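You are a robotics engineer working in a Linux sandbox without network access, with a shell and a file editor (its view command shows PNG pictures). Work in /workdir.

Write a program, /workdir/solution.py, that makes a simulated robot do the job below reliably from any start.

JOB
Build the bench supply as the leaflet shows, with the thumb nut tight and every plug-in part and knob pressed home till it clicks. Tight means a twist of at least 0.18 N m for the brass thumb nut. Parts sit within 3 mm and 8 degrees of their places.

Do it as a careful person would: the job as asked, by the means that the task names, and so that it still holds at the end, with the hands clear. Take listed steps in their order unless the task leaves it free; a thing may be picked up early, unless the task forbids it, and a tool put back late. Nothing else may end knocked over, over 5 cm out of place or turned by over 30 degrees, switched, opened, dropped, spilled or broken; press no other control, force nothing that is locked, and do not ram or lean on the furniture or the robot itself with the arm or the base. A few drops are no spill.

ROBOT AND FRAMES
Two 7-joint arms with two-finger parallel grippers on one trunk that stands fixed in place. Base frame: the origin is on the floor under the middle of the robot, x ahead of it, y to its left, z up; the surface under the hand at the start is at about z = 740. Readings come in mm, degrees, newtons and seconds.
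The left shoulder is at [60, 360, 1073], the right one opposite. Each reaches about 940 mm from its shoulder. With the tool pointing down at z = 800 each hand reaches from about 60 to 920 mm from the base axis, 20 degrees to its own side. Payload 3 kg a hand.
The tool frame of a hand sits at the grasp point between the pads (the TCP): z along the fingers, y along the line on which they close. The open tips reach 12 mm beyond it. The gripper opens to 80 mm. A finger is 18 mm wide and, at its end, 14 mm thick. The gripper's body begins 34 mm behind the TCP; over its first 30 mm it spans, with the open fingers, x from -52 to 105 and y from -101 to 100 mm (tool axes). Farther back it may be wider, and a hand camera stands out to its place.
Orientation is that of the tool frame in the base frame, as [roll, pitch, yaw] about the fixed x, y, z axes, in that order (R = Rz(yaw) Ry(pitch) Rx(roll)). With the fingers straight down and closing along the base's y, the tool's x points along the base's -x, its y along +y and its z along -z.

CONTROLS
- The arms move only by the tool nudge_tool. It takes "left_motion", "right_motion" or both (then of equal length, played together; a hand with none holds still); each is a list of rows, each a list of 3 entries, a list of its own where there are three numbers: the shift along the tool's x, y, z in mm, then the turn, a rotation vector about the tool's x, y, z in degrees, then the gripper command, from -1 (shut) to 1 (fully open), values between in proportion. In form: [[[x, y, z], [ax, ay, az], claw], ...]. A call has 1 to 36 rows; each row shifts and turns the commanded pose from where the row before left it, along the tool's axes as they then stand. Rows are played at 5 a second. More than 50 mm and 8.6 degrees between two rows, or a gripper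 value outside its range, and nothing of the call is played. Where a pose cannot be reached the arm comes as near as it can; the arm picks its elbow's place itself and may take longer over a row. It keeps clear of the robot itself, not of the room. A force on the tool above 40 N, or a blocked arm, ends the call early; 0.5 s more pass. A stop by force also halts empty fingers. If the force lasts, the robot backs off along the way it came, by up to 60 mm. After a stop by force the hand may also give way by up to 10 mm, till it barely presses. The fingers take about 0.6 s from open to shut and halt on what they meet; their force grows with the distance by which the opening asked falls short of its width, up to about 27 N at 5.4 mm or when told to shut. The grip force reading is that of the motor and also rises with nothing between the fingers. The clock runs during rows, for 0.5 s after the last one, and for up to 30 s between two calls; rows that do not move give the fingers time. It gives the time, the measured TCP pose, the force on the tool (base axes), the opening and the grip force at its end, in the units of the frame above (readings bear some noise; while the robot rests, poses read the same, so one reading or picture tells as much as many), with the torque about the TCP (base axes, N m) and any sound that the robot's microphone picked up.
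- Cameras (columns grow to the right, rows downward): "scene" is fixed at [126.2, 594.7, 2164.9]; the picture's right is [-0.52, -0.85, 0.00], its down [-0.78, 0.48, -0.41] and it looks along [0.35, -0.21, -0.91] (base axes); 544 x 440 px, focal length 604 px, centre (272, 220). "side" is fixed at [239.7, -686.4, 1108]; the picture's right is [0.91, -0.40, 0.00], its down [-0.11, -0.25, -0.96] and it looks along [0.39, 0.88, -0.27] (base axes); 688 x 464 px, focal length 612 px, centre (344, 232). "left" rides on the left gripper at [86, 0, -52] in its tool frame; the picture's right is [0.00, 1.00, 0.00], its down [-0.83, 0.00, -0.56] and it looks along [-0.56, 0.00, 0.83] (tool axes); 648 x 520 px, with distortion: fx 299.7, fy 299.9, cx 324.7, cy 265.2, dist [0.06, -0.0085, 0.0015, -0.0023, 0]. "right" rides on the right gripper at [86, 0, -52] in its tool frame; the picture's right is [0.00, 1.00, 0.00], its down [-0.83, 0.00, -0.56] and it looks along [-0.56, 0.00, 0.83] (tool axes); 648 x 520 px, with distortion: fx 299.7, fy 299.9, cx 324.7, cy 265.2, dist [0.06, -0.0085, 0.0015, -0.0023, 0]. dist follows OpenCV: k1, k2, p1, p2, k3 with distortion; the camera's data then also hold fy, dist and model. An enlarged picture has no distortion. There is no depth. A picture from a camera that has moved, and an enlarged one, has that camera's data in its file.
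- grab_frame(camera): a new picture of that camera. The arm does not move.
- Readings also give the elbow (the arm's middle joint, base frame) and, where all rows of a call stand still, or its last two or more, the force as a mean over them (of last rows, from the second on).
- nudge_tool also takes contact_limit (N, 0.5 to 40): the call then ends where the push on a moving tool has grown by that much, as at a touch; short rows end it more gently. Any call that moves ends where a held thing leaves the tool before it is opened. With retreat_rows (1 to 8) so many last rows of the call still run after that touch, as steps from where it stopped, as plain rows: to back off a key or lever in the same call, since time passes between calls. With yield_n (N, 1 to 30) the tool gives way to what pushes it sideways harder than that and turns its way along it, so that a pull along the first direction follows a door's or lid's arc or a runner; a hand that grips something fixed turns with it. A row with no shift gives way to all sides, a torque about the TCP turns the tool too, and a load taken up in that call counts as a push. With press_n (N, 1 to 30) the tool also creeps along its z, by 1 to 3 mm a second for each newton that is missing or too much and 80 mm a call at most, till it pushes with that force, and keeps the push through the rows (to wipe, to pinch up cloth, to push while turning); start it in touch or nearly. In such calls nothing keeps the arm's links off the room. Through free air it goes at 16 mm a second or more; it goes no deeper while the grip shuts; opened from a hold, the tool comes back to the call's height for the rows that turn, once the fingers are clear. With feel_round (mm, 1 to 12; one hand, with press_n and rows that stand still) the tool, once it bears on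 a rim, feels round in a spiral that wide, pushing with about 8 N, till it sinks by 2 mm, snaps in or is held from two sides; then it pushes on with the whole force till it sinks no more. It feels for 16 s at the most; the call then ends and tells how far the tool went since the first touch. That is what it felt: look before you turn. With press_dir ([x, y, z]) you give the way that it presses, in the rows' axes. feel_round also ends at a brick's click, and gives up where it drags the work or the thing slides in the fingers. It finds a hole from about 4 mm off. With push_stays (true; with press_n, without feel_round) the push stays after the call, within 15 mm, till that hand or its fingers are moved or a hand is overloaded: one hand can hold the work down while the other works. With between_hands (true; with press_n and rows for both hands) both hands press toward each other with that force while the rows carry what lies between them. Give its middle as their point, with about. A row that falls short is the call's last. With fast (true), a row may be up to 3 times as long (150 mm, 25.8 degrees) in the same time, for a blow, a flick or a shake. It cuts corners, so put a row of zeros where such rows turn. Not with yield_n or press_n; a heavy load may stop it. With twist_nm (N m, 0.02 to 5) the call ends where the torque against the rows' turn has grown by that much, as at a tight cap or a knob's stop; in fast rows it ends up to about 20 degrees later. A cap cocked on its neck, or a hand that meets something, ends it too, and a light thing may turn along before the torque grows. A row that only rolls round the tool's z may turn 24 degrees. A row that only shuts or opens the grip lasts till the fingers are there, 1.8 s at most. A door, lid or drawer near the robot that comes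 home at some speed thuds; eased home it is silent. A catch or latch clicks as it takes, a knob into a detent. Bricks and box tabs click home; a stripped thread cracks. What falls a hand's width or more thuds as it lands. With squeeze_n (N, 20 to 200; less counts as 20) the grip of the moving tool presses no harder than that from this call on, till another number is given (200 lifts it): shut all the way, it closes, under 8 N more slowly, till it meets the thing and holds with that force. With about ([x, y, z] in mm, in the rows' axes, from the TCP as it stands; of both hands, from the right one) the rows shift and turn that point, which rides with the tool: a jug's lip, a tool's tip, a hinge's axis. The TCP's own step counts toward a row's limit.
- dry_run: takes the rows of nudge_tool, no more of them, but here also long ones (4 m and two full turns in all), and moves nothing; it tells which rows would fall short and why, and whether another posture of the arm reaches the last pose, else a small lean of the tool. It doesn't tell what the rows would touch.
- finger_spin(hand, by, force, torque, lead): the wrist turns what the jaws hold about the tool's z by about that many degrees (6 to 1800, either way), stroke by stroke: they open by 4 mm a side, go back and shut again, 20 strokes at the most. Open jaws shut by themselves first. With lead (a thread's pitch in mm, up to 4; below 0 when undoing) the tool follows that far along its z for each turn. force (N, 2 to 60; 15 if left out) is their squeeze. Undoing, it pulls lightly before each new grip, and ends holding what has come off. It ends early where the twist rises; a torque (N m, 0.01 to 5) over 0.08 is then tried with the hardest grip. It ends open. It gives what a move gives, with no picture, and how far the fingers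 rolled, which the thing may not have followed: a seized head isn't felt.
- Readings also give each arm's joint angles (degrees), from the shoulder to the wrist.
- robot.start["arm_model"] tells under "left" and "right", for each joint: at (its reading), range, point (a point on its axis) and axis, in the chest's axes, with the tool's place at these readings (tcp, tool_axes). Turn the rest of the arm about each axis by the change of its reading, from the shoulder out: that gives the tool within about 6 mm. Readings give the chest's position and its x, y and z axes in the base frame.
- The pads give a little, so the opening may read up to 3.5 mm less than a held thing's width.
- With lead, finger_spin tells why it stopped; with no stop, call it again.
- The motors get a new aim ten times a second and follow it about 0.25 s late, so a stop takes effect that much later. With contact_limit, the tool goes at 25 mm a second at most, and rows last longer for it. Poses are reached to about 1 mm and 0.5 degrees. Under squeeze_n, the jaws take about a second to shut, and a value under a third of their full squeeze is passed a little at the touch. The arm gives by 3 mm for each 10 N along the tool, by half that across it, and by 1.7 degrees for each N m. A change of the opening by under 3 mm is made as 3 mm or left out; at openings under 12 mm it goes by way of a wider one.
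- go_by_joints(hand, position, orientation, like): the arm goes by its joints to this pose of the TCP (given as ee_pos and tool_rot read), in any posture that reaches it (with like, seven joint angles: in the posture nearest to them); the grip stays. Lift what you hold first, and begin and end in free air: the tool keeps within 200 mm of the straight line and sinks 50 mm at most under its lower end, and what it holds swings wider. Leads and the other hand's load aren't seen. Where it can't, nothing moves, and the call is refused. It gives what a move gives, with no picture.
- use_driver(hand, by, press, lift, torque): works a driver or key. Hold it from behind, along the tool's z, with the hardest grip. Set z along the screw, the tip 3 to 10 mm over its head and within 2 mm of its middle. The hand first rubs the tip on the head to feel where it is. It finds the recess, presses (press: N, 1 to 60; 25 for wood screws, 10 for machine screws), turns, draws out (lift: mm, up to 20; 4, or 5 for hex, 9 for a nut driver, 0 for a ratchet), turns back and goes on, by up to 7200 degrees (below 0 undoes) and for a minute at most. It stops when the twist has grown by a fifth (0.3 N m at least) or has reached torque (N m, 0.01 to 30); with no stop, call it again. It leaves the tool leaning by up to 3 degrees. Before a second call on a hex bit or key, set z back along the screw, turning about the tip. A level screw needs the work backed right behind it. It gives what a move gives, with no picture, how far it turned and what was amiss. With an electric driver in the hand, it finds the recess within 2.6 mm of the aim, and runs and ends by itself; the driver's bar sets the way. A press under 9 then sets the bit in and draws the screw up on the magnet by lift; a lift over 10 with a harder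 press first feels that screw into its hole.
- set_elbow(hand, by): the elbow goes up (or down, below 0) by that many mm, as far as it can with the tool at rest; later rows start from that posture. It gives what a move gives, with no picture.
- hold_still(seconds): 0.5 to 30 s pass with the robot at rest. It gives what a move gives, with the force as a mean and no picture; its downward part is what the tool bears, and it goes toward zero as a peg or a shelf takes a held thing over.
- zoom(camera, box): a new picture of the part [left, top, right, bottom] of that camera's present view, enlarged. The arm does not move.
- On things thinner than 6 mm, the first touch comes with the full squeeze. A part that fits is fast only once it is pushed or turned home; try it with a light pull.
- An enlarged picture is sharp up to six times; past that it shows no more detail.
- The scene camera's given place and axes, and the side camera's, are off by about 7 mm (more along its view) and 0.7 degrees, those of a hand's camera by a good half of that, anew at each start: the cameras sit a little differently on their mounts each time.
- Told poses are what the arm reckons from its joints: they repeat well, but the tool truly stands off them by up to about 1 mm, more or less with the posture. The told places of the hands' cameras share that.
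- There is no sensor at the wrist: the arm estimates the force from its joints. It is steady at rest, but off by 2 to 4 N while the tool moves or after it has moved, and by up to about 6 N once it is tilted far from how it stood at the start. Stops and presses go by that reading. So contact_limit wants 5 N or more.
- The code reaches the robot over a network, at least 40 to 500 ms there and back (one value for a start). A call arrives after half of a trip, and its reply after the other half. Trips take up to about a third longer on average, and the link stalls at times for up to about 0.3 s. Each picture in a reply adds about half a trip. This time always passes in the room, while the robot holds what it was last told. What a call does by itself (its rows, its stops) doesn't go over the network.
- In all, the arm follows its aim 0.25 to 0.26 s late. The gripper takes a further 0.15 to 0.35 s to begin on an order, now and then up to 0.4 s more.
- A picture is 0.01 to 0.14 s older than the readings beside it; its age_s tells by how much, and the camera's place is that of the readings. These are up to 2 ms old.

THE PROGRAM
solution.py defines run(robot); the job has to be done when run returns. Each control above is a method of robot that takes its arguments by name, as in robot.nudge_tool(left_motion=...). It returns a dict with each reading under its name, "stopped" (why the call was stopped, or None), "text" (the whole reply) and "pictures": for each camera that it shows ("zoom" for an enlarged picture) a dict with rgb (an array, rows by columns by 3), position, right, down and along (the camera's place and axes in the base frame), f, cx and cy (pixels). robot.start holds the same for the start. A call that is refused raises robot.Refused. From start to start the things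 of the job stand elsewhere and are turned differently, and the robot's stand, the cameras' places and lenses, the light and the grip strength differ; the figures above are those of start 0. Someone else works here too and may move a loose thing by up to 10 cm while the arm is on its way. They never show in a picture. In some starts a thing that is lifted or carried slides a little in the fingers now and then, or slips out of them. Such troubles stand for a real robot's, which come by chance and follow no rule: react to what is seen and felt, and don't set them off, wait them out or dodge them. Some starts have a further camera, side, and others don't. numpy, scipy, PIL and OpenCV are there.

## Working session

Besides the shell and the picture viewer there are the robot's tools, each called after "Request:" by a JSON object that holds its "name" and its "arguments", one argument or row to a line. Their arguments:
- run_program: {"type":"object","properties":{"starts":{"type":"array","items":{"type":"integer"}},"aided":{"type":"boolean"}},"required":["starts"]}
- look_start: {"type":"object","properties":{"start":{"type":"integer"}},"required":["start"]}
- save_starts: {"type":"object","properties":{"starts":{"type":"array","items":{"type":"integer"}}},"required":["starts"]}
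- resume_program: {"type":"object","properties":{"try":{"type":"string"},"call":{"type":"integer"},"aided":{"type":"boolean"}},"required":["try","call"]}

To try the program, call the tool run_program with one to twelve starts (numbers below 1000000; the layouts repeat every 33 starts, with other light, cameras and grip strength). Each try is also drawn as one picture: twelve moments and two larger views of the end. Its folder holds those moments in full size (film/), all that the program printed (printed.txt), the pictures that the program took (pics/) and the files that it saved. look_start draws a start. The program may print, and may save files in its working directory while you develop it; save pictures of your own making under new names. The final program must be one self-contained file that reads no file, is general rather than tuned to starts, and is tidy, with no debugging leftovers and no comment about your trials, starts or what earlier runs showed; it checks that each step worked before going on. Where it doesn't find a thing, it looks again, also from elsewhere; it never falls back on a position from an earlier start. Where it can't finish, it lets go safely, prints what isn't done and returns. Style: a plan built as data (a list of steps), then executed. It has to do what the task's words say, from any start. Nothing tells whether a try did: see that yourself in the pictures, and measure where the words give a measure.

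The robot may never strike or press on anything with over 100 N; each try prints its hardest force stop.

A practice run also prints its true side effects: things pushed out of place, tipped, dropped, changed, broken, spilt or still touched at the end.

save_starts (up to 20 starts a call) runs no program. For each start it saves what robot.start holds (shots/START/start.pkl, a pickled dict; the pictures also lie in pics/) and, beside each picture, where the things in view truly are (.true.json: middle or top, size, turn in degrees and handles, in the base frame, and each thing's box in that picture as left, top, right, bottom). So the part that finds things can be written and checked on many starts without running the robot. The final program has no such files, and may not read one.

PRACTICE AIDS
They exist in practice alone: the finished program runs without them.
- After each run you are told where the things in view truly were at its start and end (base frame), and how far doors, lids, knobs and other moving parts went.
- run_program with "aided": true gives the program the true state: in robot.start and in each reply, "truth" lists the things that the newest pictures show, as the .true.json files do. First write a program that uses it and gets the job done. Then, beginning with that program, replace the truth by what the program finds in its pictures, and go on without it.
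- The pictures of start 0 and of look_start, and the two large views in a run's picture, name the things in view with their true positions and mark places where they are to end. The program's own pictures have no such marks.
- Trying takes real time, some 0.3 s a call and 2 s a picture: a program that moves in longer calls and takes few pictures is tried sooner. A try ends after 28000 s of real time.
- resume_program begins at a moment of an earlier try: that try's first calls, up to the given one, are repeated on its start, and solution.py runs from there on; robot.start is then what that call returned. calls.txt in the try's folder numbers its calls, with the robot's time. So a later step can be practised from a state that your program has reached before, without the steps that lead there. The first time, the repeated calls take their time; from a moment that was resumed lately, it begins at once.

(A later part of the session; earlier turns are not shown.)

```bash
cd /workdir; cat src/i_plan.py
```

```text
# ---------------------------------------------------------------- planning

SLACK, HOVER = 6.0, 45.0
HAND_OVER_COST, PUT_DOWN_COST, DETOUR_COST = 1.5, 5.0, 8.5


@dataclass(eq=False)
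class Grasp:
    """The tool's pose in a part's frame.

    entry names the end or side that the fingers come from; doubt is how far off (mm) the pose may be."""
    kind: Kind
    pose: np.ndarray
    width: float
    cost: float = 0.0
    entry: str = 'other'
    doubt: float = 1.2

    @cached_property
    def boxes(self):
        return hand_boxes(self.width - 1, self.width + SLACK)

    @cached_property
    def possible(self):
        own, boxes = Obstacles(self.kind.shape.surface), hand_boxes(self.width + 1.6, self.width + SLACK)
        return self.width < 70 and own.room(self.pose @ shift(0, 0, 2), boxes, 1) > 0.4


@cache
def grasps_of(kind):
    """The grasps of a kind of part, but for those that its symmetry repeats."""
    entries = []
    for direction, width, breadth, low, high in kind.grips:
        face, half = turn(Z, direction - 90) @ shift(0, 0, (low + high) / 2), (high - low) / 2
        entries += [('top', face @ turn(Y, 180), width, half, breadth), ('bottom', face, width, half, breadth),
                    ('side', face @ turn(Y, 90), width, breadth, half)]
    if kind.rests_on(RESTS[0]) and kind.height > 15.5 and kind is not RING:
        x, y = kind.shape.size[:2] / 2 * (0.75 if kind.round else 1)
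        entries += [('other', turn(X, 90), kind.height, y, x), ('other', turn(X, 90) @ turn(Y, 90), kind.height, x, y)]
    grasps = []
    for entry, facing, width, deep, wide in entries:
        offsets = {0}
        if entry == 'side':
            offsets |= {wide - k for k in (-3, -1.5, 0, 2, 4, 7) if k < wide} | {min(0, 7 - wide)}
        stances = list(itertools.product(sorted(offsets), (0, 15, -15, 30, -30, 45, -45)))
        if entry == 'top' and 9 <= wide <= 14:
            stances += [(offset, 0) for offset in (-9, -4, 4, 9)]
        for (offset, lean), overlap, flip in itertools.product(stances, (6, 7, 8, 10, 12, 14, 17, 20), (0, 180)):
            across = min(offset + 9, wide) - max(offset - 9, -wide)
            pivot = min(overlap / 2, deep)
            pose = (facing @ shift(offset, 0, pivot - deep) @ turn(Y, lean) @ turn(Z, flip)
                    @ shift(0, 0, overlap - pivot - TIP))
            cost = (0.1 * abs(min(17, 2 * deep + 7) - overlap) + 0.25 * max(0, 9 - overlap)
                    + 0.12 * max(0, min(13, 2 * wide) - across) + (abs(lean) / 15) ** 1.5 * 0.4
                    + 0.1 * abs(offset) * (entry == 'top'))
            grasps.append(Grasp(kind, pose, width, cost, entry))
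    return sorted(grasps, key=lambda grasp: grasp.cost)


def grasp_held(arm):
    """The grasp in which an arm holds its part."""
    kind, pose = arm.load.kind, inverse(arm.hold)
    across = carry(arm.hold, kind.shape.surface)
    across = across[(abs(across[:, 0]) < 9) & (across[:, 2] < TIP), 1]
    square = abs(pose[2, 1]) < 0.09 and (kind.round or abs(pose[:2, 1]).max() > 0.996)
    entry = 'other' if not square else 'top' if pose[2, 2] < -0.68 else 'bottom' if pose[2, 2] > 0.68 else 'side'
    return Grasp(kind, pose, np.ptp(across) if len(across) else arm.opening, 0, entry, 0)


SLANTS = [(pointing(yaw, lean) @ turn(X, roll), abs(lean) / 30 + abs(roll) / 20)
          for yaw in range(0, 360, 10) for lean in (0, 12, -12, 24, -20, 36, 46) for roll in (0, 12, -12)]


def askew_grasps(kind, pose, facing, cost, ground):
    """The grasps of a lying part with the tool turned a given way, in which both pads get a firm hold."""
    facing, points = frame(facing[:3, :3], pose[:3, 3]), carry(pose, kind.shape.surface)
    x, y, z = carry(inverse(facing), points).T
    low = pose[2, 3] + 2 if kind.round and abs(pose[2, 2]) < 0.7 else points[:, 2].max() - 4
    along = abs(facing[:3, 1] @ pose[:3, :3])
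    askew = np.degrees(np.arccos(min(1, max(along[2], np.hypot(*along[:2])) if kind.round else along.max())))
    for offset in np.linspace(-0.54, 0.54, 7) * kind.radius:
        between = abs(x - offset) < 10
        tool = facing @ shift(offset, (y[between].max() + y[between].min()) / 2, -TIP)
        tips = fingertips(tool, np.ptp(y[between]))
        deepest = min((tips[:, 2] - ground.under(tips) - 1.5).min() / -tool[2, 2], z.min() + 24)
        for less in (0, 2, 4, 6):
            held = between & (z < deepest - less + 1.5)
            firm = held & (z < deepest - less - 0.5) & (abs(x - offset) < 8.5)
            if not firm.any() or np.ptp(y[held]) < 0.8 * kind.shape.size.min():
                continue
            width, middle = np.ptp(y[held]), (y[held].max() + y[held].min()) / 2
            tool = facing @ shift(offset, middle, deepest - less - TIP)
            touched = [points[firm & (side * (y - middle) > width / 2 - 2.5)] for side in (-1, 1)]
            corner = on_fingertips(tool, (0, 0, 0))[2, 3]
            if all((side[:, 2] < low).any() and side[:, 2].max() > tool[2, 3] - corner + 2.5 for side in touched):
                off = np.linalg.norm(sum(side[:, :2].mean(0) for side in touched) / 2 - pose[:2, 3])
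                yield Grasp(kind, inverse(pose) @ tool, width, cost + askew / 15 + off / 5 + less / 8, 'askew')


@dataclass
class Choice:
    """A possible move: its cost, the tool's pose, and the grasp and arm that it uses.

    giver is the other hand's pose in a hand-over, and by the way that a dragged part goes."""
    cost: float
    tool: np.ndarray
    grasp: Grasp = None
    arm: Arm = None
    giver: np.ndarray = None
    by: np.ndarray = None


def cheapest(choices):
    return min(filter(None, choices), key=lambda choice: choice.cost, default=None)


class Planner:
    """Chooses how one part gets from where it is to its seat, among given obstacles."""

    def __init__(self, left, right, step, seat, obstacles):
        self.left, self.right, self.bench, self.step, self.kind = left, right, left.bench, step, step.kind
        self.seat, self.obstacles, self.round_seat = seat, obstacles, obstacles.near(seat[:3, 3], 170)
        self.strains, self.fits, self.offers, self.meetings = {}, {}, {}, {}

    def strain(self, arm, tool):
        """The cost of an arm's postures at a pose and on the way in; infinite if out of reach."""
        key = arm.side, (tool[:3, :3] * 20).round().astype(int).tobytes(), (tool[:3, 3] // 12).tobytes()
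        if key not in self.strains:
            joints = arm.linkage.solve(tool)
            before = None if joints is None else arm.linkage.solve(tool @ shift(0, 0, -HOVER), joints)
            strain = np.inf if before is None else max(map(arm.linkage.strain, (joints, before)))
            barred = any(np.less(gap(tool, goal), (90, 10)).all() for goal in arm.barred)
            self.strains[key] = 2 * strain if strain < 1.1 and not barred else np.inf
        return self.strains[key]

    def fit(self, grasp):
        """The left hand's best pose for putting the part home in a grasp."""
        if grasp not in self.fits:
            best = None
            if grasp.entry == 'top' and angle(grasp.pose[:3, 2], -Z) < self.step.most_lean:
                tools = self.seat @ self.kind.turns @ grasp.pose
                for tool in sorted(tools, key=lambda tool: tool[0, 0] + 0.3 * tool[1, 0]):
                    room = self.round_seat.room(tool, grasp.boxes)
                    cost = 0.25 * max(0, 5 - room) + 0.1 * (1 + tool[0, 0])
                    if room > 0.3 + grasp.doubt and (best is None or cost < best.cost):
                        best = cheapest([best, Choice(cost + self.strain(self.left, tool), tool, grasp)])
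            self.fits[grasp] = best if best and best.cost < np.inf else None
        return self.fits[grasp]

    def meeting(self, giving, taking):
        """The cost and the part's pose of the best place for two grasps to meet."""
        between = inverse(giving.pose) @ taking
        key = (between[:3, :3] * 8).round().astype(int).tobytes()
        if key not in self.meetings:
            level = swing(giving.pose[:3, 2] - taking[:3, 2], Y)
            poses = [shift(*self.bench.stage, self.bench.table + height) @ turn(Z, yaw) @ turn(Y, roll) @ level
                     for height in (80, 95, 120, 170) for yaw in (0, -20, 20) for roll in range(0, 360, 15)]
            costs = [2 + (pose @ giving.pose)[2, 2] + (pose @ taking)[2, 2] + pose[2, 3] / 400 - 2.7 for pose in poses]
            found = []
            for cost, pose in sorted(zip(costs, poses), key=lambda pair: pair[0])[:120]:
                if cost < min((c for c, _ in found), default=3) and all(
                        self.obstacles.room(pose @ tool, giving.boxes, 15) >= 15 for tool in (giving.pose, taking)):
                    cost += self.strain(self.right, pose @ giving.pose)
                    cost += self.strain(self.left, pose @ taking) if cost < np.inf else 0
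                    found += [(cost, pose @ giving.pose)] if cost < 5 else []
            self.meetings[key] = min(found, key=lambda pair: pair[0], default=None)
        return self.meetings[key]

    def offer(self, giving):
        """The best way for the left hand to take the part from above out of the right one."""
        if giving not in self.offers:
            best, options = None, []
            if giving.entry in ('side', 'bottom'):
                spin = turn(Z, np.degrees(np.arctan2(giving.pose[1, 1], giving.pose[0, 1])))
                turns = spin @ self.kind.turns[::6] if self.kind.round else self.kind.turns
                tops = [grasp for grasp in grasps_of(self.kind)
                        if grasp.entry == 'top' and grasp.possible and grasp.pose[2, 2] < -0.8]
                for _, group in itertools.groupby(sorted(tops, key=lambda top: top.width), lambda top: top.width):
                    group = [(top, way @ top.pose) for top in group for way in turns]
                    rooms = room_between(giving.pose, giving.boxes, np.array([pose for _, pose in group]), group[0][0].boxes)
                    options += [(top.cost + 0.2 * max(0, 4 - room) + 0.8 * (abs(pose[:3, 1] @ giving.pose[:3, 1]) < 0.5),
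                                 top, pose) for (top, pose), room in zip(group, rooms) if room > 0.8 + giving.doubt]
            for cost, top, pose in sorted(options, key=lambda option: option[0]):
                if best and cost >= best.cost:
                    break
                fit = self.fit(top)
                cost += fit.cost if fit else PUT_DOWN_COST if self.kind.rests_on(RESTS[0]) else np.inf
                meeting = cost < (best.cost if best else np.inf) and self.meeting(giving, pose)
                if meeting:
                    best = cheapest([best, Choice(cost + max(meeting[0], 0), meeting[1] @ inverse(giving.pose) @ pose,
                                                  Grasp(self.kind, pose, top.width, 0, 'top'), self.left, meeting[1])])
            self.offers[giving] = best
        return self.offers[giving]

    def onward(self, arm, grasp):
        """The cost of getting the part home from an arm's grasp."""
        if arm is self.left and self.fit(grasp):
            return self.fit(grasp).cost
        if arm is self.right and self.offer(grasp):
            return HAND_OVER_COST + self.offer(grasp).cost
        return DETOUR_COST

    def cost_of_taking(self, arm, grasp, tool, ground, near):
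        """What a grasp of a loose part costs for want of room and reach; infinite if it can't be done."""
        tips = fingertips(tool, grasp.width)
        if (tips[:, 2] - ground.under(tips)).min() < 1.2 or not grasp.possible:
            return np.inf
        room = near.room(tool, grasp.boxes, 4)
        if room < 1.2:
            return np.inf
        return 0.2 * (4 - room) + self.strain(arm, tool) + 0.3 * (gap(arm.pose, tool)[1] > 10)

    def pick(self, pose, ground, limit=np.inf):
        """The best way to take the part squarely from a pose, if one costs less than limit."""
        grasps, near = grasps_of(self.kind), self.obstacles.near(pose[:3, 3], 190)
        if self.kind.round:
            x, y = pose[2 if abs(pose[2, 2]) < 0.995 else 0, :2]
            pose = pose @ turn(Z, np.degrees(np.arctan2(-x, y)))
        tools = (pose @ self.kind.turns)[:, None] @ np.array([grasp.pose for grasp in grasps])
        options, best = [], None
        for way, number in zip(*np.nonzero((tools[..., 2, 2] < -0.55) & (abs(tools[..., 2, 1]) < 0.5))):
            grasp, tool = grasps[number], tools[way, number]
            cost = grasp.cost + 1.5 * (1 + tool[2, 2])
            options += [(cost + DETOUR_COST * (grasp.entry != 'top'), cost, self.left, grasp, tool),
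                        (cost + (HAND_OVER_COST if grasp.entry in ('side', 'bottom') else DETOUR_COST),
                         cost, self.right, grasp, tool)]
        for bound, cost, arm, grasp, tool in sorted(options, key=lambda option: option[0]):
            if bound >= limit:
                break
            cost += self.cost_of_taking(arm, grasp, tool, ground, near)
            if cost < limit and cost + self.onward(arm, grasp) < limit:
                limit = cost + self.onward(arm, grasp)
                best = Choice(limit, tool, grasp, arm)
        return best

    def snatch(self, kind, pose, ground):
        """The best way to lift a part out of a tight place, with the jaws askew to it if need be."""
        near, best = self.obstacles.near(pose[:3, 3], 190), None
        options = [grasp for facing, cost in SLANTS for grasp in askew_grasps(kind, pose, facing, cost, ground)]
        for grasp in sorted(options, key=lambda grasp: grasp.cost):
            if best and grasp.cost >= best.cost:
                break
            for arm in (self.left, self.right):
                cost = grasp.cost + self.cost_of_taking(arm, grasp, pose @ grasp.pose, ground, near)
                best = cheapest([best, Choice(cost, pose @ grasp.pose, grasp, arm)]) if cost < np.inf else best
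        return best

    def drag(self, kind, pose, ground):
        """The best way to slide a part toward an opener place, with shut fingertips on its top."""
        near, boxes, points = self.obstacles.near(pose[:3, 3], 260), hand_boxes(0, 0), carry(pose, kind.shape.surface)
        middle, foot = pose[:3, 3], points[:, 2].min()
        top = np.r_[middle[:2], points[np.linalg.norm((points - middle)[:, :2], axis=1) < 7, 2].max()]
        solid, tall = (KDTree(near.points[near.points[:, 2] > height, :2]) for height in (foot + 3, top[2] + 30))

        def openness(by):
            reach = min(np.linalg.norm((middle + by - arm.linkage.points[0])[:2]) for arm in (self.left, self.right))
            far, close = (things.query((middle + by)[:2])[0] for things in (tall, solid))
            return min(far, 120) + min(close, kind.radius + 25) - 0.7 * max(0, reach - 760)

        def slides(by):
            return ground.under(middle + by + 10 * unit(by)) > foot - 3 and all(
                solid.query((points[::4] + share * by)[:, :2])[0].min() > 2 for share in (0.3, 0.65, 1))

        def clear(arm, tool):
            return near.room(tool, boxes, 3) > 1.5 and self.strain(arm, tool) < np.inf

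        ways = [carry(turn(Z, yaw), length * X) for length in (20, 35, 55) for yaw in range(0, 360, 15)]
        tools = [on_fingertips(facing, top) for facing, _ in sorted(SLANTS, key=lambda slant: slant[1])]
        starts = [(arm, tool) for tool in tools for arm in (self.left, self.right) if clear(arm, tool)]
        for by in sorted(filter(slides, ways), key=openness, reverse=True):
            for arm, tool in starts:
                if clear(arm, shift(by / 2) @ tool) and clear(arm, shift(by) @ tool):
                    return Choice(0, tool, arm=arm, by=by)
        return None

    def free_spots(self, ground):
        """Flat spots that both arms reach, the roomiest first."""
        front = self.bench.mat[0, 3] - 255
        spots = np.array([(x, y, 0) for x in np.arange(front, 640, 15) for y in range(-140, 220, 15)], float)
        spots[:, 2] = ground.under(spots)
        spots = spots[np.ptp(ground.under(spots[:, None] + 55 * DIRECTIONS), axis=1) < 1]
        tall = self.obstacles.points[self.obstacles.points[:, 2] > self.bench.table + 13][::5]
        room = np.array([np.linalg.norm(tall[:, :2] - spot[:2], axis=1).min() for spot in spots])
        worth = np.minimum(room, 130) - 0.25 * np.linalg.norm(spots[:, :2] - self.bench.stage, axis=1)
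        while len(spots):
            spot = spots[worth.argmax()]
            yield spot
            apart = np.linalg.norm(spots - spot, axis=1) > 70
            spots, worth = spots[apart], worth[apart]

    def let_go(self, arm, ground):
        """A tool's pose with the fingertips on a free spot, in which the held part hangs as it lay."""
        level = swing(carry(DOWN, arm.up), Z) @ DOWN
        for spot in itertools.islice(self.free_spots(ground), 4):
            tools = [on_fingertips(turn(Z, yaw) @ tilt, spot + 2 * Z)
                     for tilt in (level, DOWN) for yaw in (0, 45, -45, 90, -90, 180)]
            for tool in tools:
                if self.obstacles.room(shift(0, 0, 6) @ tool, hand_boxes(0, 80)) > 5 and self.strain(arm, tool) < 1.5:
                    return tool
        raise Trouble('there is no room to set it down')

    def put_down(self, arm, grasp, ground):
        """Where to put the part down so that the rest of its way is easiest."""
        best = None
        spin = np.eye(4)
        if self.kind.round:
            across = grasp.pose[:3, 1] if abs(grasp.pose[2, 1]) < 0.7 else grasp.pose[:3, 0]
            spin = turn(Z, -np.degrees(np.arctan2(across[1], across[0])))
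        rests = [rest @ spin @ way for rest in RESTS if self.kind.rests_on(rest) for way in (np.eye(4), turn(Z, 180))]
        for spot in itertools.islice(self.free_spots(ground), 4):
            for rest, yaw in itertools.product(rests, range(0, 360, 30)):
                pose = ground.drop(self.kind, np.array([shift(spot) @ turn(Z, yaw) @ rest]))[0]
                tool = pose @ grasp.pose
                roll = np.degrees(np.arcsin(tool[2, 1]))
                if tool[2, 2] > -0.6 or abs(roll) > 45:
                    continue
                hanging = tool @ turn(X, roll * (abs(roll) > 5)) @ inverse(grasp.pose)
                tool = shift(0, 0, 0.8) @ ground.drop(self.kind, np.array([hanging]))[0] @ grasp.pose
                tool[2, 3] += max(0, 1.2 - self.obstacles.room(tool, grasp.boxes))
                if self.obstacles.room(tool, grasp.boxes) < 1:
                    continue
                cost = abs(roll) / 10 + (tool @ inverse(grasp.pose) - pose)[2, 3] / 3 + self.strain(arm, tool)
                limit = best.cost - cost - 0.2 if best else 30
                if cost < np.inf and limit > 0:
                    again = self.pick(pose, ground, min(limit, DETOUR_COST))
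                    best = cheapest([best, Choice(cost + (again.cost if again else 20), tool, grasp, arm)])
            if best and best.cost < 12:
                break
        return best
```

```bash
cd /workdir; cat src/f_find.py src/g_room.py
```

```text
# ---------------------------------------------------------------- finding things

def sight_fingers(views):
    """Shifts the mount of a camera till the pads show where they are in its pictures."""
    camera, pads = views[0].camera, [Shape(finger_solids(view.opening)[:2], 1, 2) for view in views]
    offsets = itertools.product(np.arange(-12, 13, 1.5), np.arange(-12, 13, 1.5), np.arange(-16, 17, 2))
    facing = frame(camera.mount[:3, :3] @ turn(X, -15)[:3, :3])

    def merit(shifts):
        return sum(likeness(shape, [view], view.tool @ shifts)[0] for view, shape in zip(views, pads))

    def fitted(moved):
        step, support = fit_edges(list(zip(views, pads)), lambda by: [inverse(camera.mount) @ moved @ shift(by)] * len(pads),
                                  (2, 2, 2), (1, 0.6, 0.4))
        return support, moved @ shift(step)

    shifts, _ = climb(merit, [shift(carry(facing, offset)) for offset in offsets], [0.6, 0.6, 0.6, 0, 0, 0], keep=24,
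                      apart=lambda pose, others: distances(pose, others).min() > 2.9)
    support, moved = max(map(fitted, shifts), key=lambda fit: fit[0])
    camera.mount = inverse(moved) @ camera.mount
    return support


def align(shape, views, pose, spread, doubt, reaches=(2.5, 1.5, 0.9, 0.6)):
    """A flat-lying shape's pose, searched for within spread (mm) of a guess, and its support."""
    steps = np.linspace(-spread, spread, int(spread / 1.2) * 2 + 1)
    seeds = [shift(x, y, 0) @ pose for x in steps for y in steps]
    turns = np.degrees(spread / shape.size.max()) / 3
    poses, _ = climb(lambda poses: likeness(shape, views, poses)[0], seeds,
                     [1.5, 1.5, min(doubt[2], 1.5), 0, 0, turns], keep=8,
                     apart=lambda pose, others: distances(pose, others).min() > 2.5)
    return max((refine(shape, views, pose, doubt, reaches) for pose in poses[:3]), key=lambda fit: fit[1])


def distances(pose, others):
    return np.linalg.norm(others[:, :3, 3] - pose[:3, 3], axis=1)


def calibrate(finger_views, board_views, board):
    """Fits a camera's mount and the board's pose to pictures of the fingers and of the board."""
    camera = board_views[0].camera
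    pairs = [(view, Shape(finger_solids(view.opening), 0.4, 20)) for view in finger_views]
    found = [inverse(camera.mount)] * len(pairs)
    for view in board_views:
        pose, support = align(BOARD, [view], board, 8, (4, 4, 4, 0.5, 0.5, 1))
        if support > 0.6:
            pairs.append((view, BOARD))
            found.append(inverse(view.pose) @ pose)
    if len(pairs) < len(finger_views) + 2:
        return board, 0.0

    def seen_with(values):
        tool_seen, moved = inverse(camera.mount) @ nudged(values[:6]), board @ nudged(values[6:])
        return [tool_seen @ inverse(view.tool) @ moved if shape is BOARD else tool_seen for view, shape in pairs]

    def misses(values):
        rows = [values / doubt]
        for (view, shape), seen, alone in zip(pairs, seen_with(values), found):
            points = shape.edge[::25]
            pixels = view.pixels(carry(alone, points))
            rows.append((view.pixels(carry(seen, points)) - pixels)[view.shows(pixels)].ravel())
        return np.concatenate(rows)

    doubt = np.array([1, 1, 1, 1, 1, 1, 6, 6, 6, 0.02, 0.02, 2])
    rough = least_squares(misses, np.zeros(12), loss='soft_l1').x
    rest, support = fit_edges(pairs, lambda values: seen_with(rough + values), doubt, (1.2, 0.8, 0.5))
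    camera.mount = inverse(nudged((rough + rest)[:6])) @ camera.mount
    return board @ nudged((rough + rest)[6:]), support


def spots_of(shape, views, corners, heights, count):
    """Places between two corners of the bench that have the colours of a shape, at any of some heights."""
    x, y = np.meshgrid(*(np.arange(low, high, 3.0) for low, high in zip(*corners)))
    shares = np.bincount(shape.paint, minlength=len(PAINTS)) / len(shape.paint)
    paints = np.flatnonzero(shares[:len(PAINTS)] > 0.15)
    layers = [view.evidence[..., paints].max(2).clip(0).astype(np.float32) for view in views]
    width, best, spots = np.median(shape.size) / 3, 0, []
    for height in heights:
        points, total, weight = np.dstack([x, y, 0 * x + height]), 0, 0.3
        for view, layer in zip(views, layers):
            pixels = view.project(points)
            shown = view.shows(pixels)
            total = total + shown * cv2.remap(layer, pixels.astype(np.float32), None, cv2.INTER_LINEAR)
            weight = weight + shown
        score = cv2.GaussianBlur(total / weight / 127, (0, 0), width / 3)
        best = np.maximum(best, (score - 0.8 * cv2.GaussianBlur(score, (0, 0), width * 1.2)) * (weight > 1))
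    while len(spots) < count and best.max() > 0.04:
        spots.append(np.array([x.flat[best.argmax()], y.flat[best.argmax()], heights[0]]))
        best[np.hypot(x - spots[-1][0], y - spots[-1][1]) < 2.2 * width] = 0
    return spots


def best_views(views, point, count):
    """The pictures that show most of the surroundings of a point, and that largest."""
    around = point + 20 * DIRECTIONS[::8]

    def worth(view):
        ahead = carry(inverse(view.pose), point)
        return view.shows(view.project(around)).mean() ** 2 * view.lens[0, 0] / np.linalg.norm(ahead)
    return [view for view in sorted(views, key=worth, reverse=True)[:count] if worth(view) > 0.15]


def find_board(views, height):
    """The board's pose and its support, without a guess."""
    for spot in spots_of(BOARD, views, ((250, -400), (1000, 900)), [height], 1):
        shown = best_views(views, spot, 1) or views[:1]
        steps = np.arange(-48, 49, 8)
        seeds = [shift(spot + [x, y, 0]) @ turn(Z, yaw) for yaw in range(0, 360, 6) for x in steps for y in steps]
        poses, _ = climb(lambda poses: likeness(BOARD, shown, poses)[0], seeds, [5, 5, 1, 0, 0, 2], keep=24)
        return max((align(BOARD, shown, pose @ turn(Z, half), 9, (4, 4, 4, 0.5, 0.5, 2))
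                    for pose in poses[:2] for half in (0, 180)), key=lambda fit: fit[1])
    return None, 0.0


def find_mat(views, board):
    """The pose of the mat that the board lies on, and its support."""
    seeds = [shift(board[:3, 3] + [x, y, -16]) for x in np.arange(-130, 131, 3) for y in np.arange(-250, 251, 4)]
    poses, _ = climb(lambda poses: likeness(MAT, views, poses)[0], seeds, [3, 3, 0, 0, 0, 1.5], keep=20)
    return refine(MAT, views, poses[0], (4, 4, 0.01, 0.01, 0.01, 1), (4, 2.5, 1.5, 1))


def find_leaflet(views, mat):
    """The pose of the leaflet that leans behind the mat, and its support."""
    seeds = [mat @ shift(x, y, 0) @ LEAFLET_ON_MAT for x in np.arange(-50, 51, 4) for y in np.arange(-150, 151, 5)]
    poses, _ = climb(lambda poses: likeness(LEAFLET, views, poses)[0], seeds, [4, 4, 0, 0, 0, 3], keep=20)
    return refine(LEAFLET, views, poses[0], (5, 5, 1, 0.5, 1, 2), (4, 2.5, 1.5))


class Ground:
    """The heights that loose parts can rest on."""
    CORNER, CELL = np.array([100, -700]), 2.0

    def __init__(self, table, things):
        self.heights = np.full((900, 550), table, np.float32)
        outlines = [carry(pose, solid.corners) for solids, pose in things for solid in solids]
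        for points in sorted(outlines, key=lambda points: points[:, 2].max()):
            cells = np.int32(16 * (points[:, :2] - self.CORNER) / self.CELL)
            cv2.fillConvexPoly(self.heights, cv2.convexHull(cells), float(points[:, 2].max()), shift=4)
        self.heights = cv2.erode(self.heights, np.ones((2, 2), np.uint8))

    def under(self, points):
        cells = np.clip((points[..., :2] - self.CORNER) / self.CELL + 0.5, 0, [549, 899]).astype(int)
        return self.heights[cells[..., 1], cells[..., 0]]

    def drop(self, kind, poses):
        """The poses raised or lowered till the part touches."""
        points = kind.rim @ poses[:, :3, :3].transpose(0, 2, 1) + poses[:, None, :3, 3]
        poses = poses.copy()
        poses[:, 2, 3] += (self.under(points) - points[..., 2]).max(1)
        return poses


RESTS = [np.eye(4), turn(X, 90), turn(Y, 90), turn(X, 180)]


@dataclass
class Sighting:
    kind: Kind
    pose: np.ndarray
    quality: float
    support: float
    misled: int = 0

    @property
    def worth(self):
        """How sure it is from afar, where colour tells most."""
        return self.quality + 0.3 * self.support - 0.2 * self.misled

    @property
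    def firmness(self):
        """How sure it is from close by, where edges tell most."""
        return self.support + 0.5 * self.quality


def search_part(kind, views, spot, ground, guess=None):
    """The likeliest pose of a part that rests near a spot."""
    random = np.random.default_rng(1)
    steps = np.array([-1, 0, 1]) * kind.radius / 4
    seeds = np.array([shift(spot + [x, y, 0]) @ turn(Z, yaw) @ rest
                      for rest in RESTS for yaw in range(0, 360, 15) for x in steps for y in steps])
    seeds = np.vstack([seeds, jittered(seeds, [3, 3, 0, 16, 16, 5], random)])
    if guess is not None:
        seeds = np.vstack([seeds, [guess], jittered(np.array([guess] * 200), [1.5, 1.5, 0, 4, 4, 4], random)])

    coarse = [view.reduced(spot) for view in views]

    def merit(poses):
        quality, area = likeness(kind.shape, coarse, poses)
        askew = np.sqrt(1 - np.minimum(abs(poses[:, 2, 2:] if kind.round else poses[:, 2, :3]), 1) ** 2)
        askew = np.minimum(askew.min(1), abs(poses[:, 2, 2])) if kind.round else askew.min(1)
        unusual = 0.15 * np.minimum(askew, 0.3) + 0.08 * (poses[:, 2, 2] < -0.7)
        return quality * (area / kind.radius ** 2) ** 0.3 - unusual

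    def apart(pose, others):
        alike = others[:, :3, 2] @ pose[:3, 2] > 0.95
        if not kind.round:
            alike &= abs(others[:, :3, 0] @ pose[:3, 0]) > 0.95
        return not (alike & (distances(pose, others) < kind.radius / 3)).any()

    poses, scores = climb(merit, seeds, [2.5, 2.5, 0, 8, 8, 8], 10, lambda poses: ground.drop(kind, poses), apart=apart)
    fits = [refine(kind.shape, views, pose, (2, 2, 1.5, 5, 5, 5), (1.8, 1.2, 0.8, 0.6))
            for pose in poses[:3][scores[:3] > scores[0] - 0.06]]
    if guess is not None:
        fits += [refine(kind.shape, views, pose, (3, 3, 2, 5, 5, 5), (3, 1.8, 1.2, 0.8, 0.6))
                 for pose in (guess, fits[0][0] @ turn(X, 180))]
    poses, supports = (np.array(column) for column in zip(*fits))
    scores = merit(poses) + 0.3 * supports
    best = (scores if guess is None else scores + supports - np.minimum(distances(guess, poses), 10) / 70).argmax()
    in_sight = min(1, max(view.judge(kind.shape, poses)[2][best] for view in coarse) / 0.6)
    return Sighting(kind, poses[best], in_sight * likeness(kind.shape, coarse, poses)[0][best],
                    in_sight * supports[best])


def search_held(kind, views, guess, tool, spread):
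    """The likeliest pose of a part in the fingers; spread is along and about the tool's axes."""
    spread = np.array(spread, float)
    coarse = [view.reduced(guess[:3, 3]) for view in views]
    seeds = np.vstack([[guess], jittered(np.array([guess] * 1500), spread, np.random.default_rng(2), tool)])

    def merit(poses):
        shifts = (poses[:, :3, 3] - guess[:3, 3]) @ tool[:3, :3]
        turns = Rotation.from_matrix(poses[:, :3, :3] @ guess[:3, :3].T).as_rotvec(degrees=True) @ tool[:3, :3]
        return likeness(kind.shape, coarse, poses)[0] - 0.012 * ((np.c_[shifts, turns] / spread) ** 2).sum(1)

    poses, _ = climb(merit, seeds, spread / 3, 8, axes=tool)
    fits = [refine(kind.shape, views, pose, spread / 2, (1.5, 1, 0.7, 0.5), tool) for pose in (guess, *poses[:2])]
    poses, supports = (np.array(column) for column in zip(*fits))
    best = 0 if supports[0] > 0.95 else (merit(poses) + 1.5 * supports).argmax()
    return Sighting(kind, poses[best], likeness(kind.shape, coarse, poses)[0][best], supports[best])


def overlap(kind, pose, other, other_pose):
    """Whether two parts would have to lie in one another."""
    if np.linalg.norm(pose[:3, 3] - other_pose[:3, 3]) > kind.radius + other.radius:
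        return False
    return any((abs(carry(inverse(there) @ here, 0.6 * a.rim)) < b.shape.size / 2).all(1).mean() > 0.1
               for a, here, b, there in ((kind, pose, other, other_pose), (other, other_pose, kind, pose)))


def find_parts(kinds, views, corners, ground, mirages, spots=()):
    """Sightings of as many of the wanted parts as the pictures show; mirages are those that have misled.

    It tries the places between two corners that have their colours, and any given spots."""
    sightings = []
    for kind in sorted(dict.fromkeys(kinds), key=lambda kind: -list(PAINTS.values())[kind.shape.main_paint].contrast):
        wanted, found = kinds.count(kind), []
        heights = ground.heights.min() + np.array([18, 10 + kind.height])
        for spot in [*spots, *spots_of(kind.shape, views, corners, heights, 24)]:
            shown = best_views(views, spot, 3)
            if not shown or any(s.worth > 0.85 and np.linalg.norm((s.pose[:3, 3] - spot)[:2]) < 0.6 * s.kind.radius
                                for s in sightings if s.kind.shape.main_paint != kind.shape.main_paint):
                continue
            found.append(search_part(kind, shown, spot, ground))
            found[-1].misled = sum(other is kind and gap(pose, found[-1].pose)[0] < 15 for other, pose in mirages)
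            alike = sum(other.shape.main_paint == kind.shape.main_paint for other in kinds)
            if len(found) - len(spots) >= (alike + 2 if sum(s.worth > 0.7 for s in found) >= wanted else alike + 9):
                break
        sightings += found
    taken = []
    for sighting in sorted(sightings, key=lambda sighting: -sighting.worth):
        if (sighting.quality > 0.2 and sum(s.kind is sighting.kind for s in taken) < kinds.count(sighting.kind)
                and not any(overlap(sighting.kind, sighting.pose, s.kind, s.pose) for s in taken)):
            taken.append(sighting)
    return taken


# ---------------------------------------------------------------- room for the hands

TIP = 12.3


def hand_boxes(inner, outer, load=None):
    """Boxes round a hand whose jaws move between two openings, with what lies behind each.

    Gives their middles and half sizes in the tool's frame; load is points that ride with it."""
    boxes = [((-x, -y, -280), (x, y, z)) for x, y, z in ((22, 103, -32), (27, 104, -50), (34, 106, -70), (78, 78, -112))]
    boxes += [((low, -19, -260), (high, 19, z)) for low, high, z in ((-54, 0, -42), (0, 69, -62), (69, 110, -46))]
    for side in (-1, 1):
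        for x, thick, z in ((9, 14.5, TIP), (10, 21, -5), (10.5, 27, -13)):
            near, far = sorted((side * inner / 2, side * (outer / 2 + thick)))
            boxes.append(((-x, near, -40), (x, far, z)))
    if load is not None:
        boxes.append((load.min(0), load.max(0)))
    low, high = np.array(boxes, np.float32).transpose(1, 0, 2)
    return (low + high) / 2, (high - low) / 2


def fingertips(tool, width):
    """The corners of the fingers' ends as they close on something of a given width."""
    return carry(tool, [(x, y * (width / 2 + out), TIP) for x in (-9, 9) for y in (-1, 1) for out in (1, 16)])


def on_fingertips(tool, point):
    """A tool's pose, shifted so that the lowest of its shut fingertips lies at a point."""
    return frame(tool[:3, :3], point) @ shift(9 * np.clip(10 * tool[2, 0], -1, 1), 0, -TIP)


def room_between(tool, boxes, other_tools, other_boxes):
    """The least distance between one hand and the other in each of its poses."""
    others = inverse(tool) @ other_tools
    own = np.broadcast_to(np.eye(3), (len(others), 3, 3))
    theirs = others[:, :3, :3].transpose(0, 2, 1)
    axes = np.concatenate([own, theirs, unit(np.cross(own[:, :, None], theirs[:, None]).reshape(-1, 9, 3))], 1)
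    turned = axes @ others[:, :3, :3]
    apart = (axes @ boxes[0].T)[..., None] - (turned @ other_boxes[0].T + axes @ others[:, :3, 3:])[:, :, None]
    spans = (abs(axes) @ boxes[1].T)[..., None] + (abs(turned) @ other_boxes[1].T)[:, :, None]
    real = np.linalg.norm(axes, axis=2)[..., None, None] > 0.5
    return np.where(real, abs(apart) - spans, -1e3).max(1).min((1, 2))


class Obstacles:
    """Points on things, and planes (normal and offset) that the hands keep in front of."""

    def __init__(self, points, planes=()):
        self.points, self.planes = np.float32(points).reshape(-1, 3), np.reshape(planes, (-1, 4))

    def near(self, point, radius):
        return Obstacles(self.points[np.linalg.norm(self.points[:, :2] - point[:2], axis=1) < radius], self.planes)

    def room(self, tool, boxes, enough=8.0):
        """How far the boxes of a hand stay from everything, up to enough."""
        middles, halves = boxes
        facing = self.planes[:, :3] @ tool[:3, :3]
        offsets = self.planes[:, :3] @ tool[:3, 3] + self.planes[:, 3]
        room = (facing @ middles.T - abs(facing) @ halves.T + offsets[:, None]).min(initial=enough)
        points = np.float32(tool[:3, :3].T) @ (self.points - np.float32(tool[:3, 3])).T
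        points = points[:, points[2] < (middles + halves)[:, 2].max() + enough]
        for middle, half in zip(middles, halves):
            close = points[:, abs(points[0] - middle[0]) < half[0] + enough]
            room = (abs(close - middle[:, None]) - half[:, None]).max(0).min(initial=room)
        return room


@dataclass(eq=False)
class Part:
    """A part and its pose, which is None while it is held or has not been found."""
    kind: Kind
    pose: np.ndarray = None
    seated: bool = False
    setbacks: int = 0


class Bench:
    """What is known of where things are.

    snags are points where the fingers met something; clicked tells that a part was heard to go home."""

    def __init__(self, kinds):
        self.parts = [Part(kind) for kind in kinds]
        self.board = self.mat = self.leaflet = None
        self.snags, self.clicked = np.zeros((0, 3)), False

    @property
    def table(self):
        return 740 if self.board is None else self.board[2, 3] - 28

    @property
    def stage(self):
        """Where parts are handed over or set down: between the arms, and well back from the table's edge."""
        return self.mat[:2, 3] - [165, 225]

    def placed(self, without=None):
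        return [part for part in self.parts if part.pose is not None and part is not without]

    def is_over_board(self, pose):
        return (abs(carry(inverse(self.board), pose[:3, 3])[:2]) < BOARD.size[:2] / 2).all()

    def obstacles(self, without=None):
        things = [(BOARD, self.board), (MAT, self.mat), (SILL, self.mat)]
        things += [(part.kind.shape, part.pose) for part in self.placed(without)]
        planes = [(0, 0, 1, -self.table)]
        if self.leaflet is not None:
            things += [(LEAFLET, self.leaflet @ shift(-4, y, 4)) for y in (-6, 6)]
        if self.mat is not None:
            planes += [np.r_[-self.mat[:3, k], self.mat[:3, k] @ self.mat[:3, 3] + wall] for k, wall in enumerate(WALLS)]
        points = [carry(pose, shape.surface) for shape, pose in things if pose is not None]
        return Obstacles(np.vstack(points + [self.snags]), planes)

    def ground(self, parts=None):
        """The bench with some of the parts on it: the seated ones unless others are given."""
        parts = [part for part in self.parts if part.seated] if parts is None else parts
        things = [(BOARD.solids, self.board), (MAT.solids, self.mat)]
        return Ground(self.table, things + [(part.kind.shape.solids, part.pose) for part in parts])

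    def mask(self, view, part=None, at=None, fittings=True, loose=True):
        """Masks the fingers and known things other than a part; those behind a point at are left."""
        things = [([*LEAFLET.solids, LEAFLET_FOOT], self.leaflet, 3)]
        things += [(STANDS, self.mat, 0.3)] + [(FITTINGS, self.board, 0.3)] * fittings
        things += [(other.kind.shape.solids, other.pose, 0.7) for other in self.placed(part) if loose or other.seated]
        eye = view.pose[:3, 3]
        depth = np.inf if at is None else np.linalg.norm(at[:2] - eye[:2]) - 4
        view.unhide()
        view.hide(finger_solids(view.opening), view.tool, 1.5)
        for solids, pose, margin in things:
            if pose is not None:
                view.hide([solid for solid in solids
                           if np.linalg.norm(carry(pose, solid.corners.mean(0))[:2] - eye[:2]) < depth], pose, margin)
        return view

    def move_board(self, pose):
        for part in self.parts:
            if part.seated:
                part.pose = pose @ inverse(self.board) @ part.pose
        self.board = pose
```

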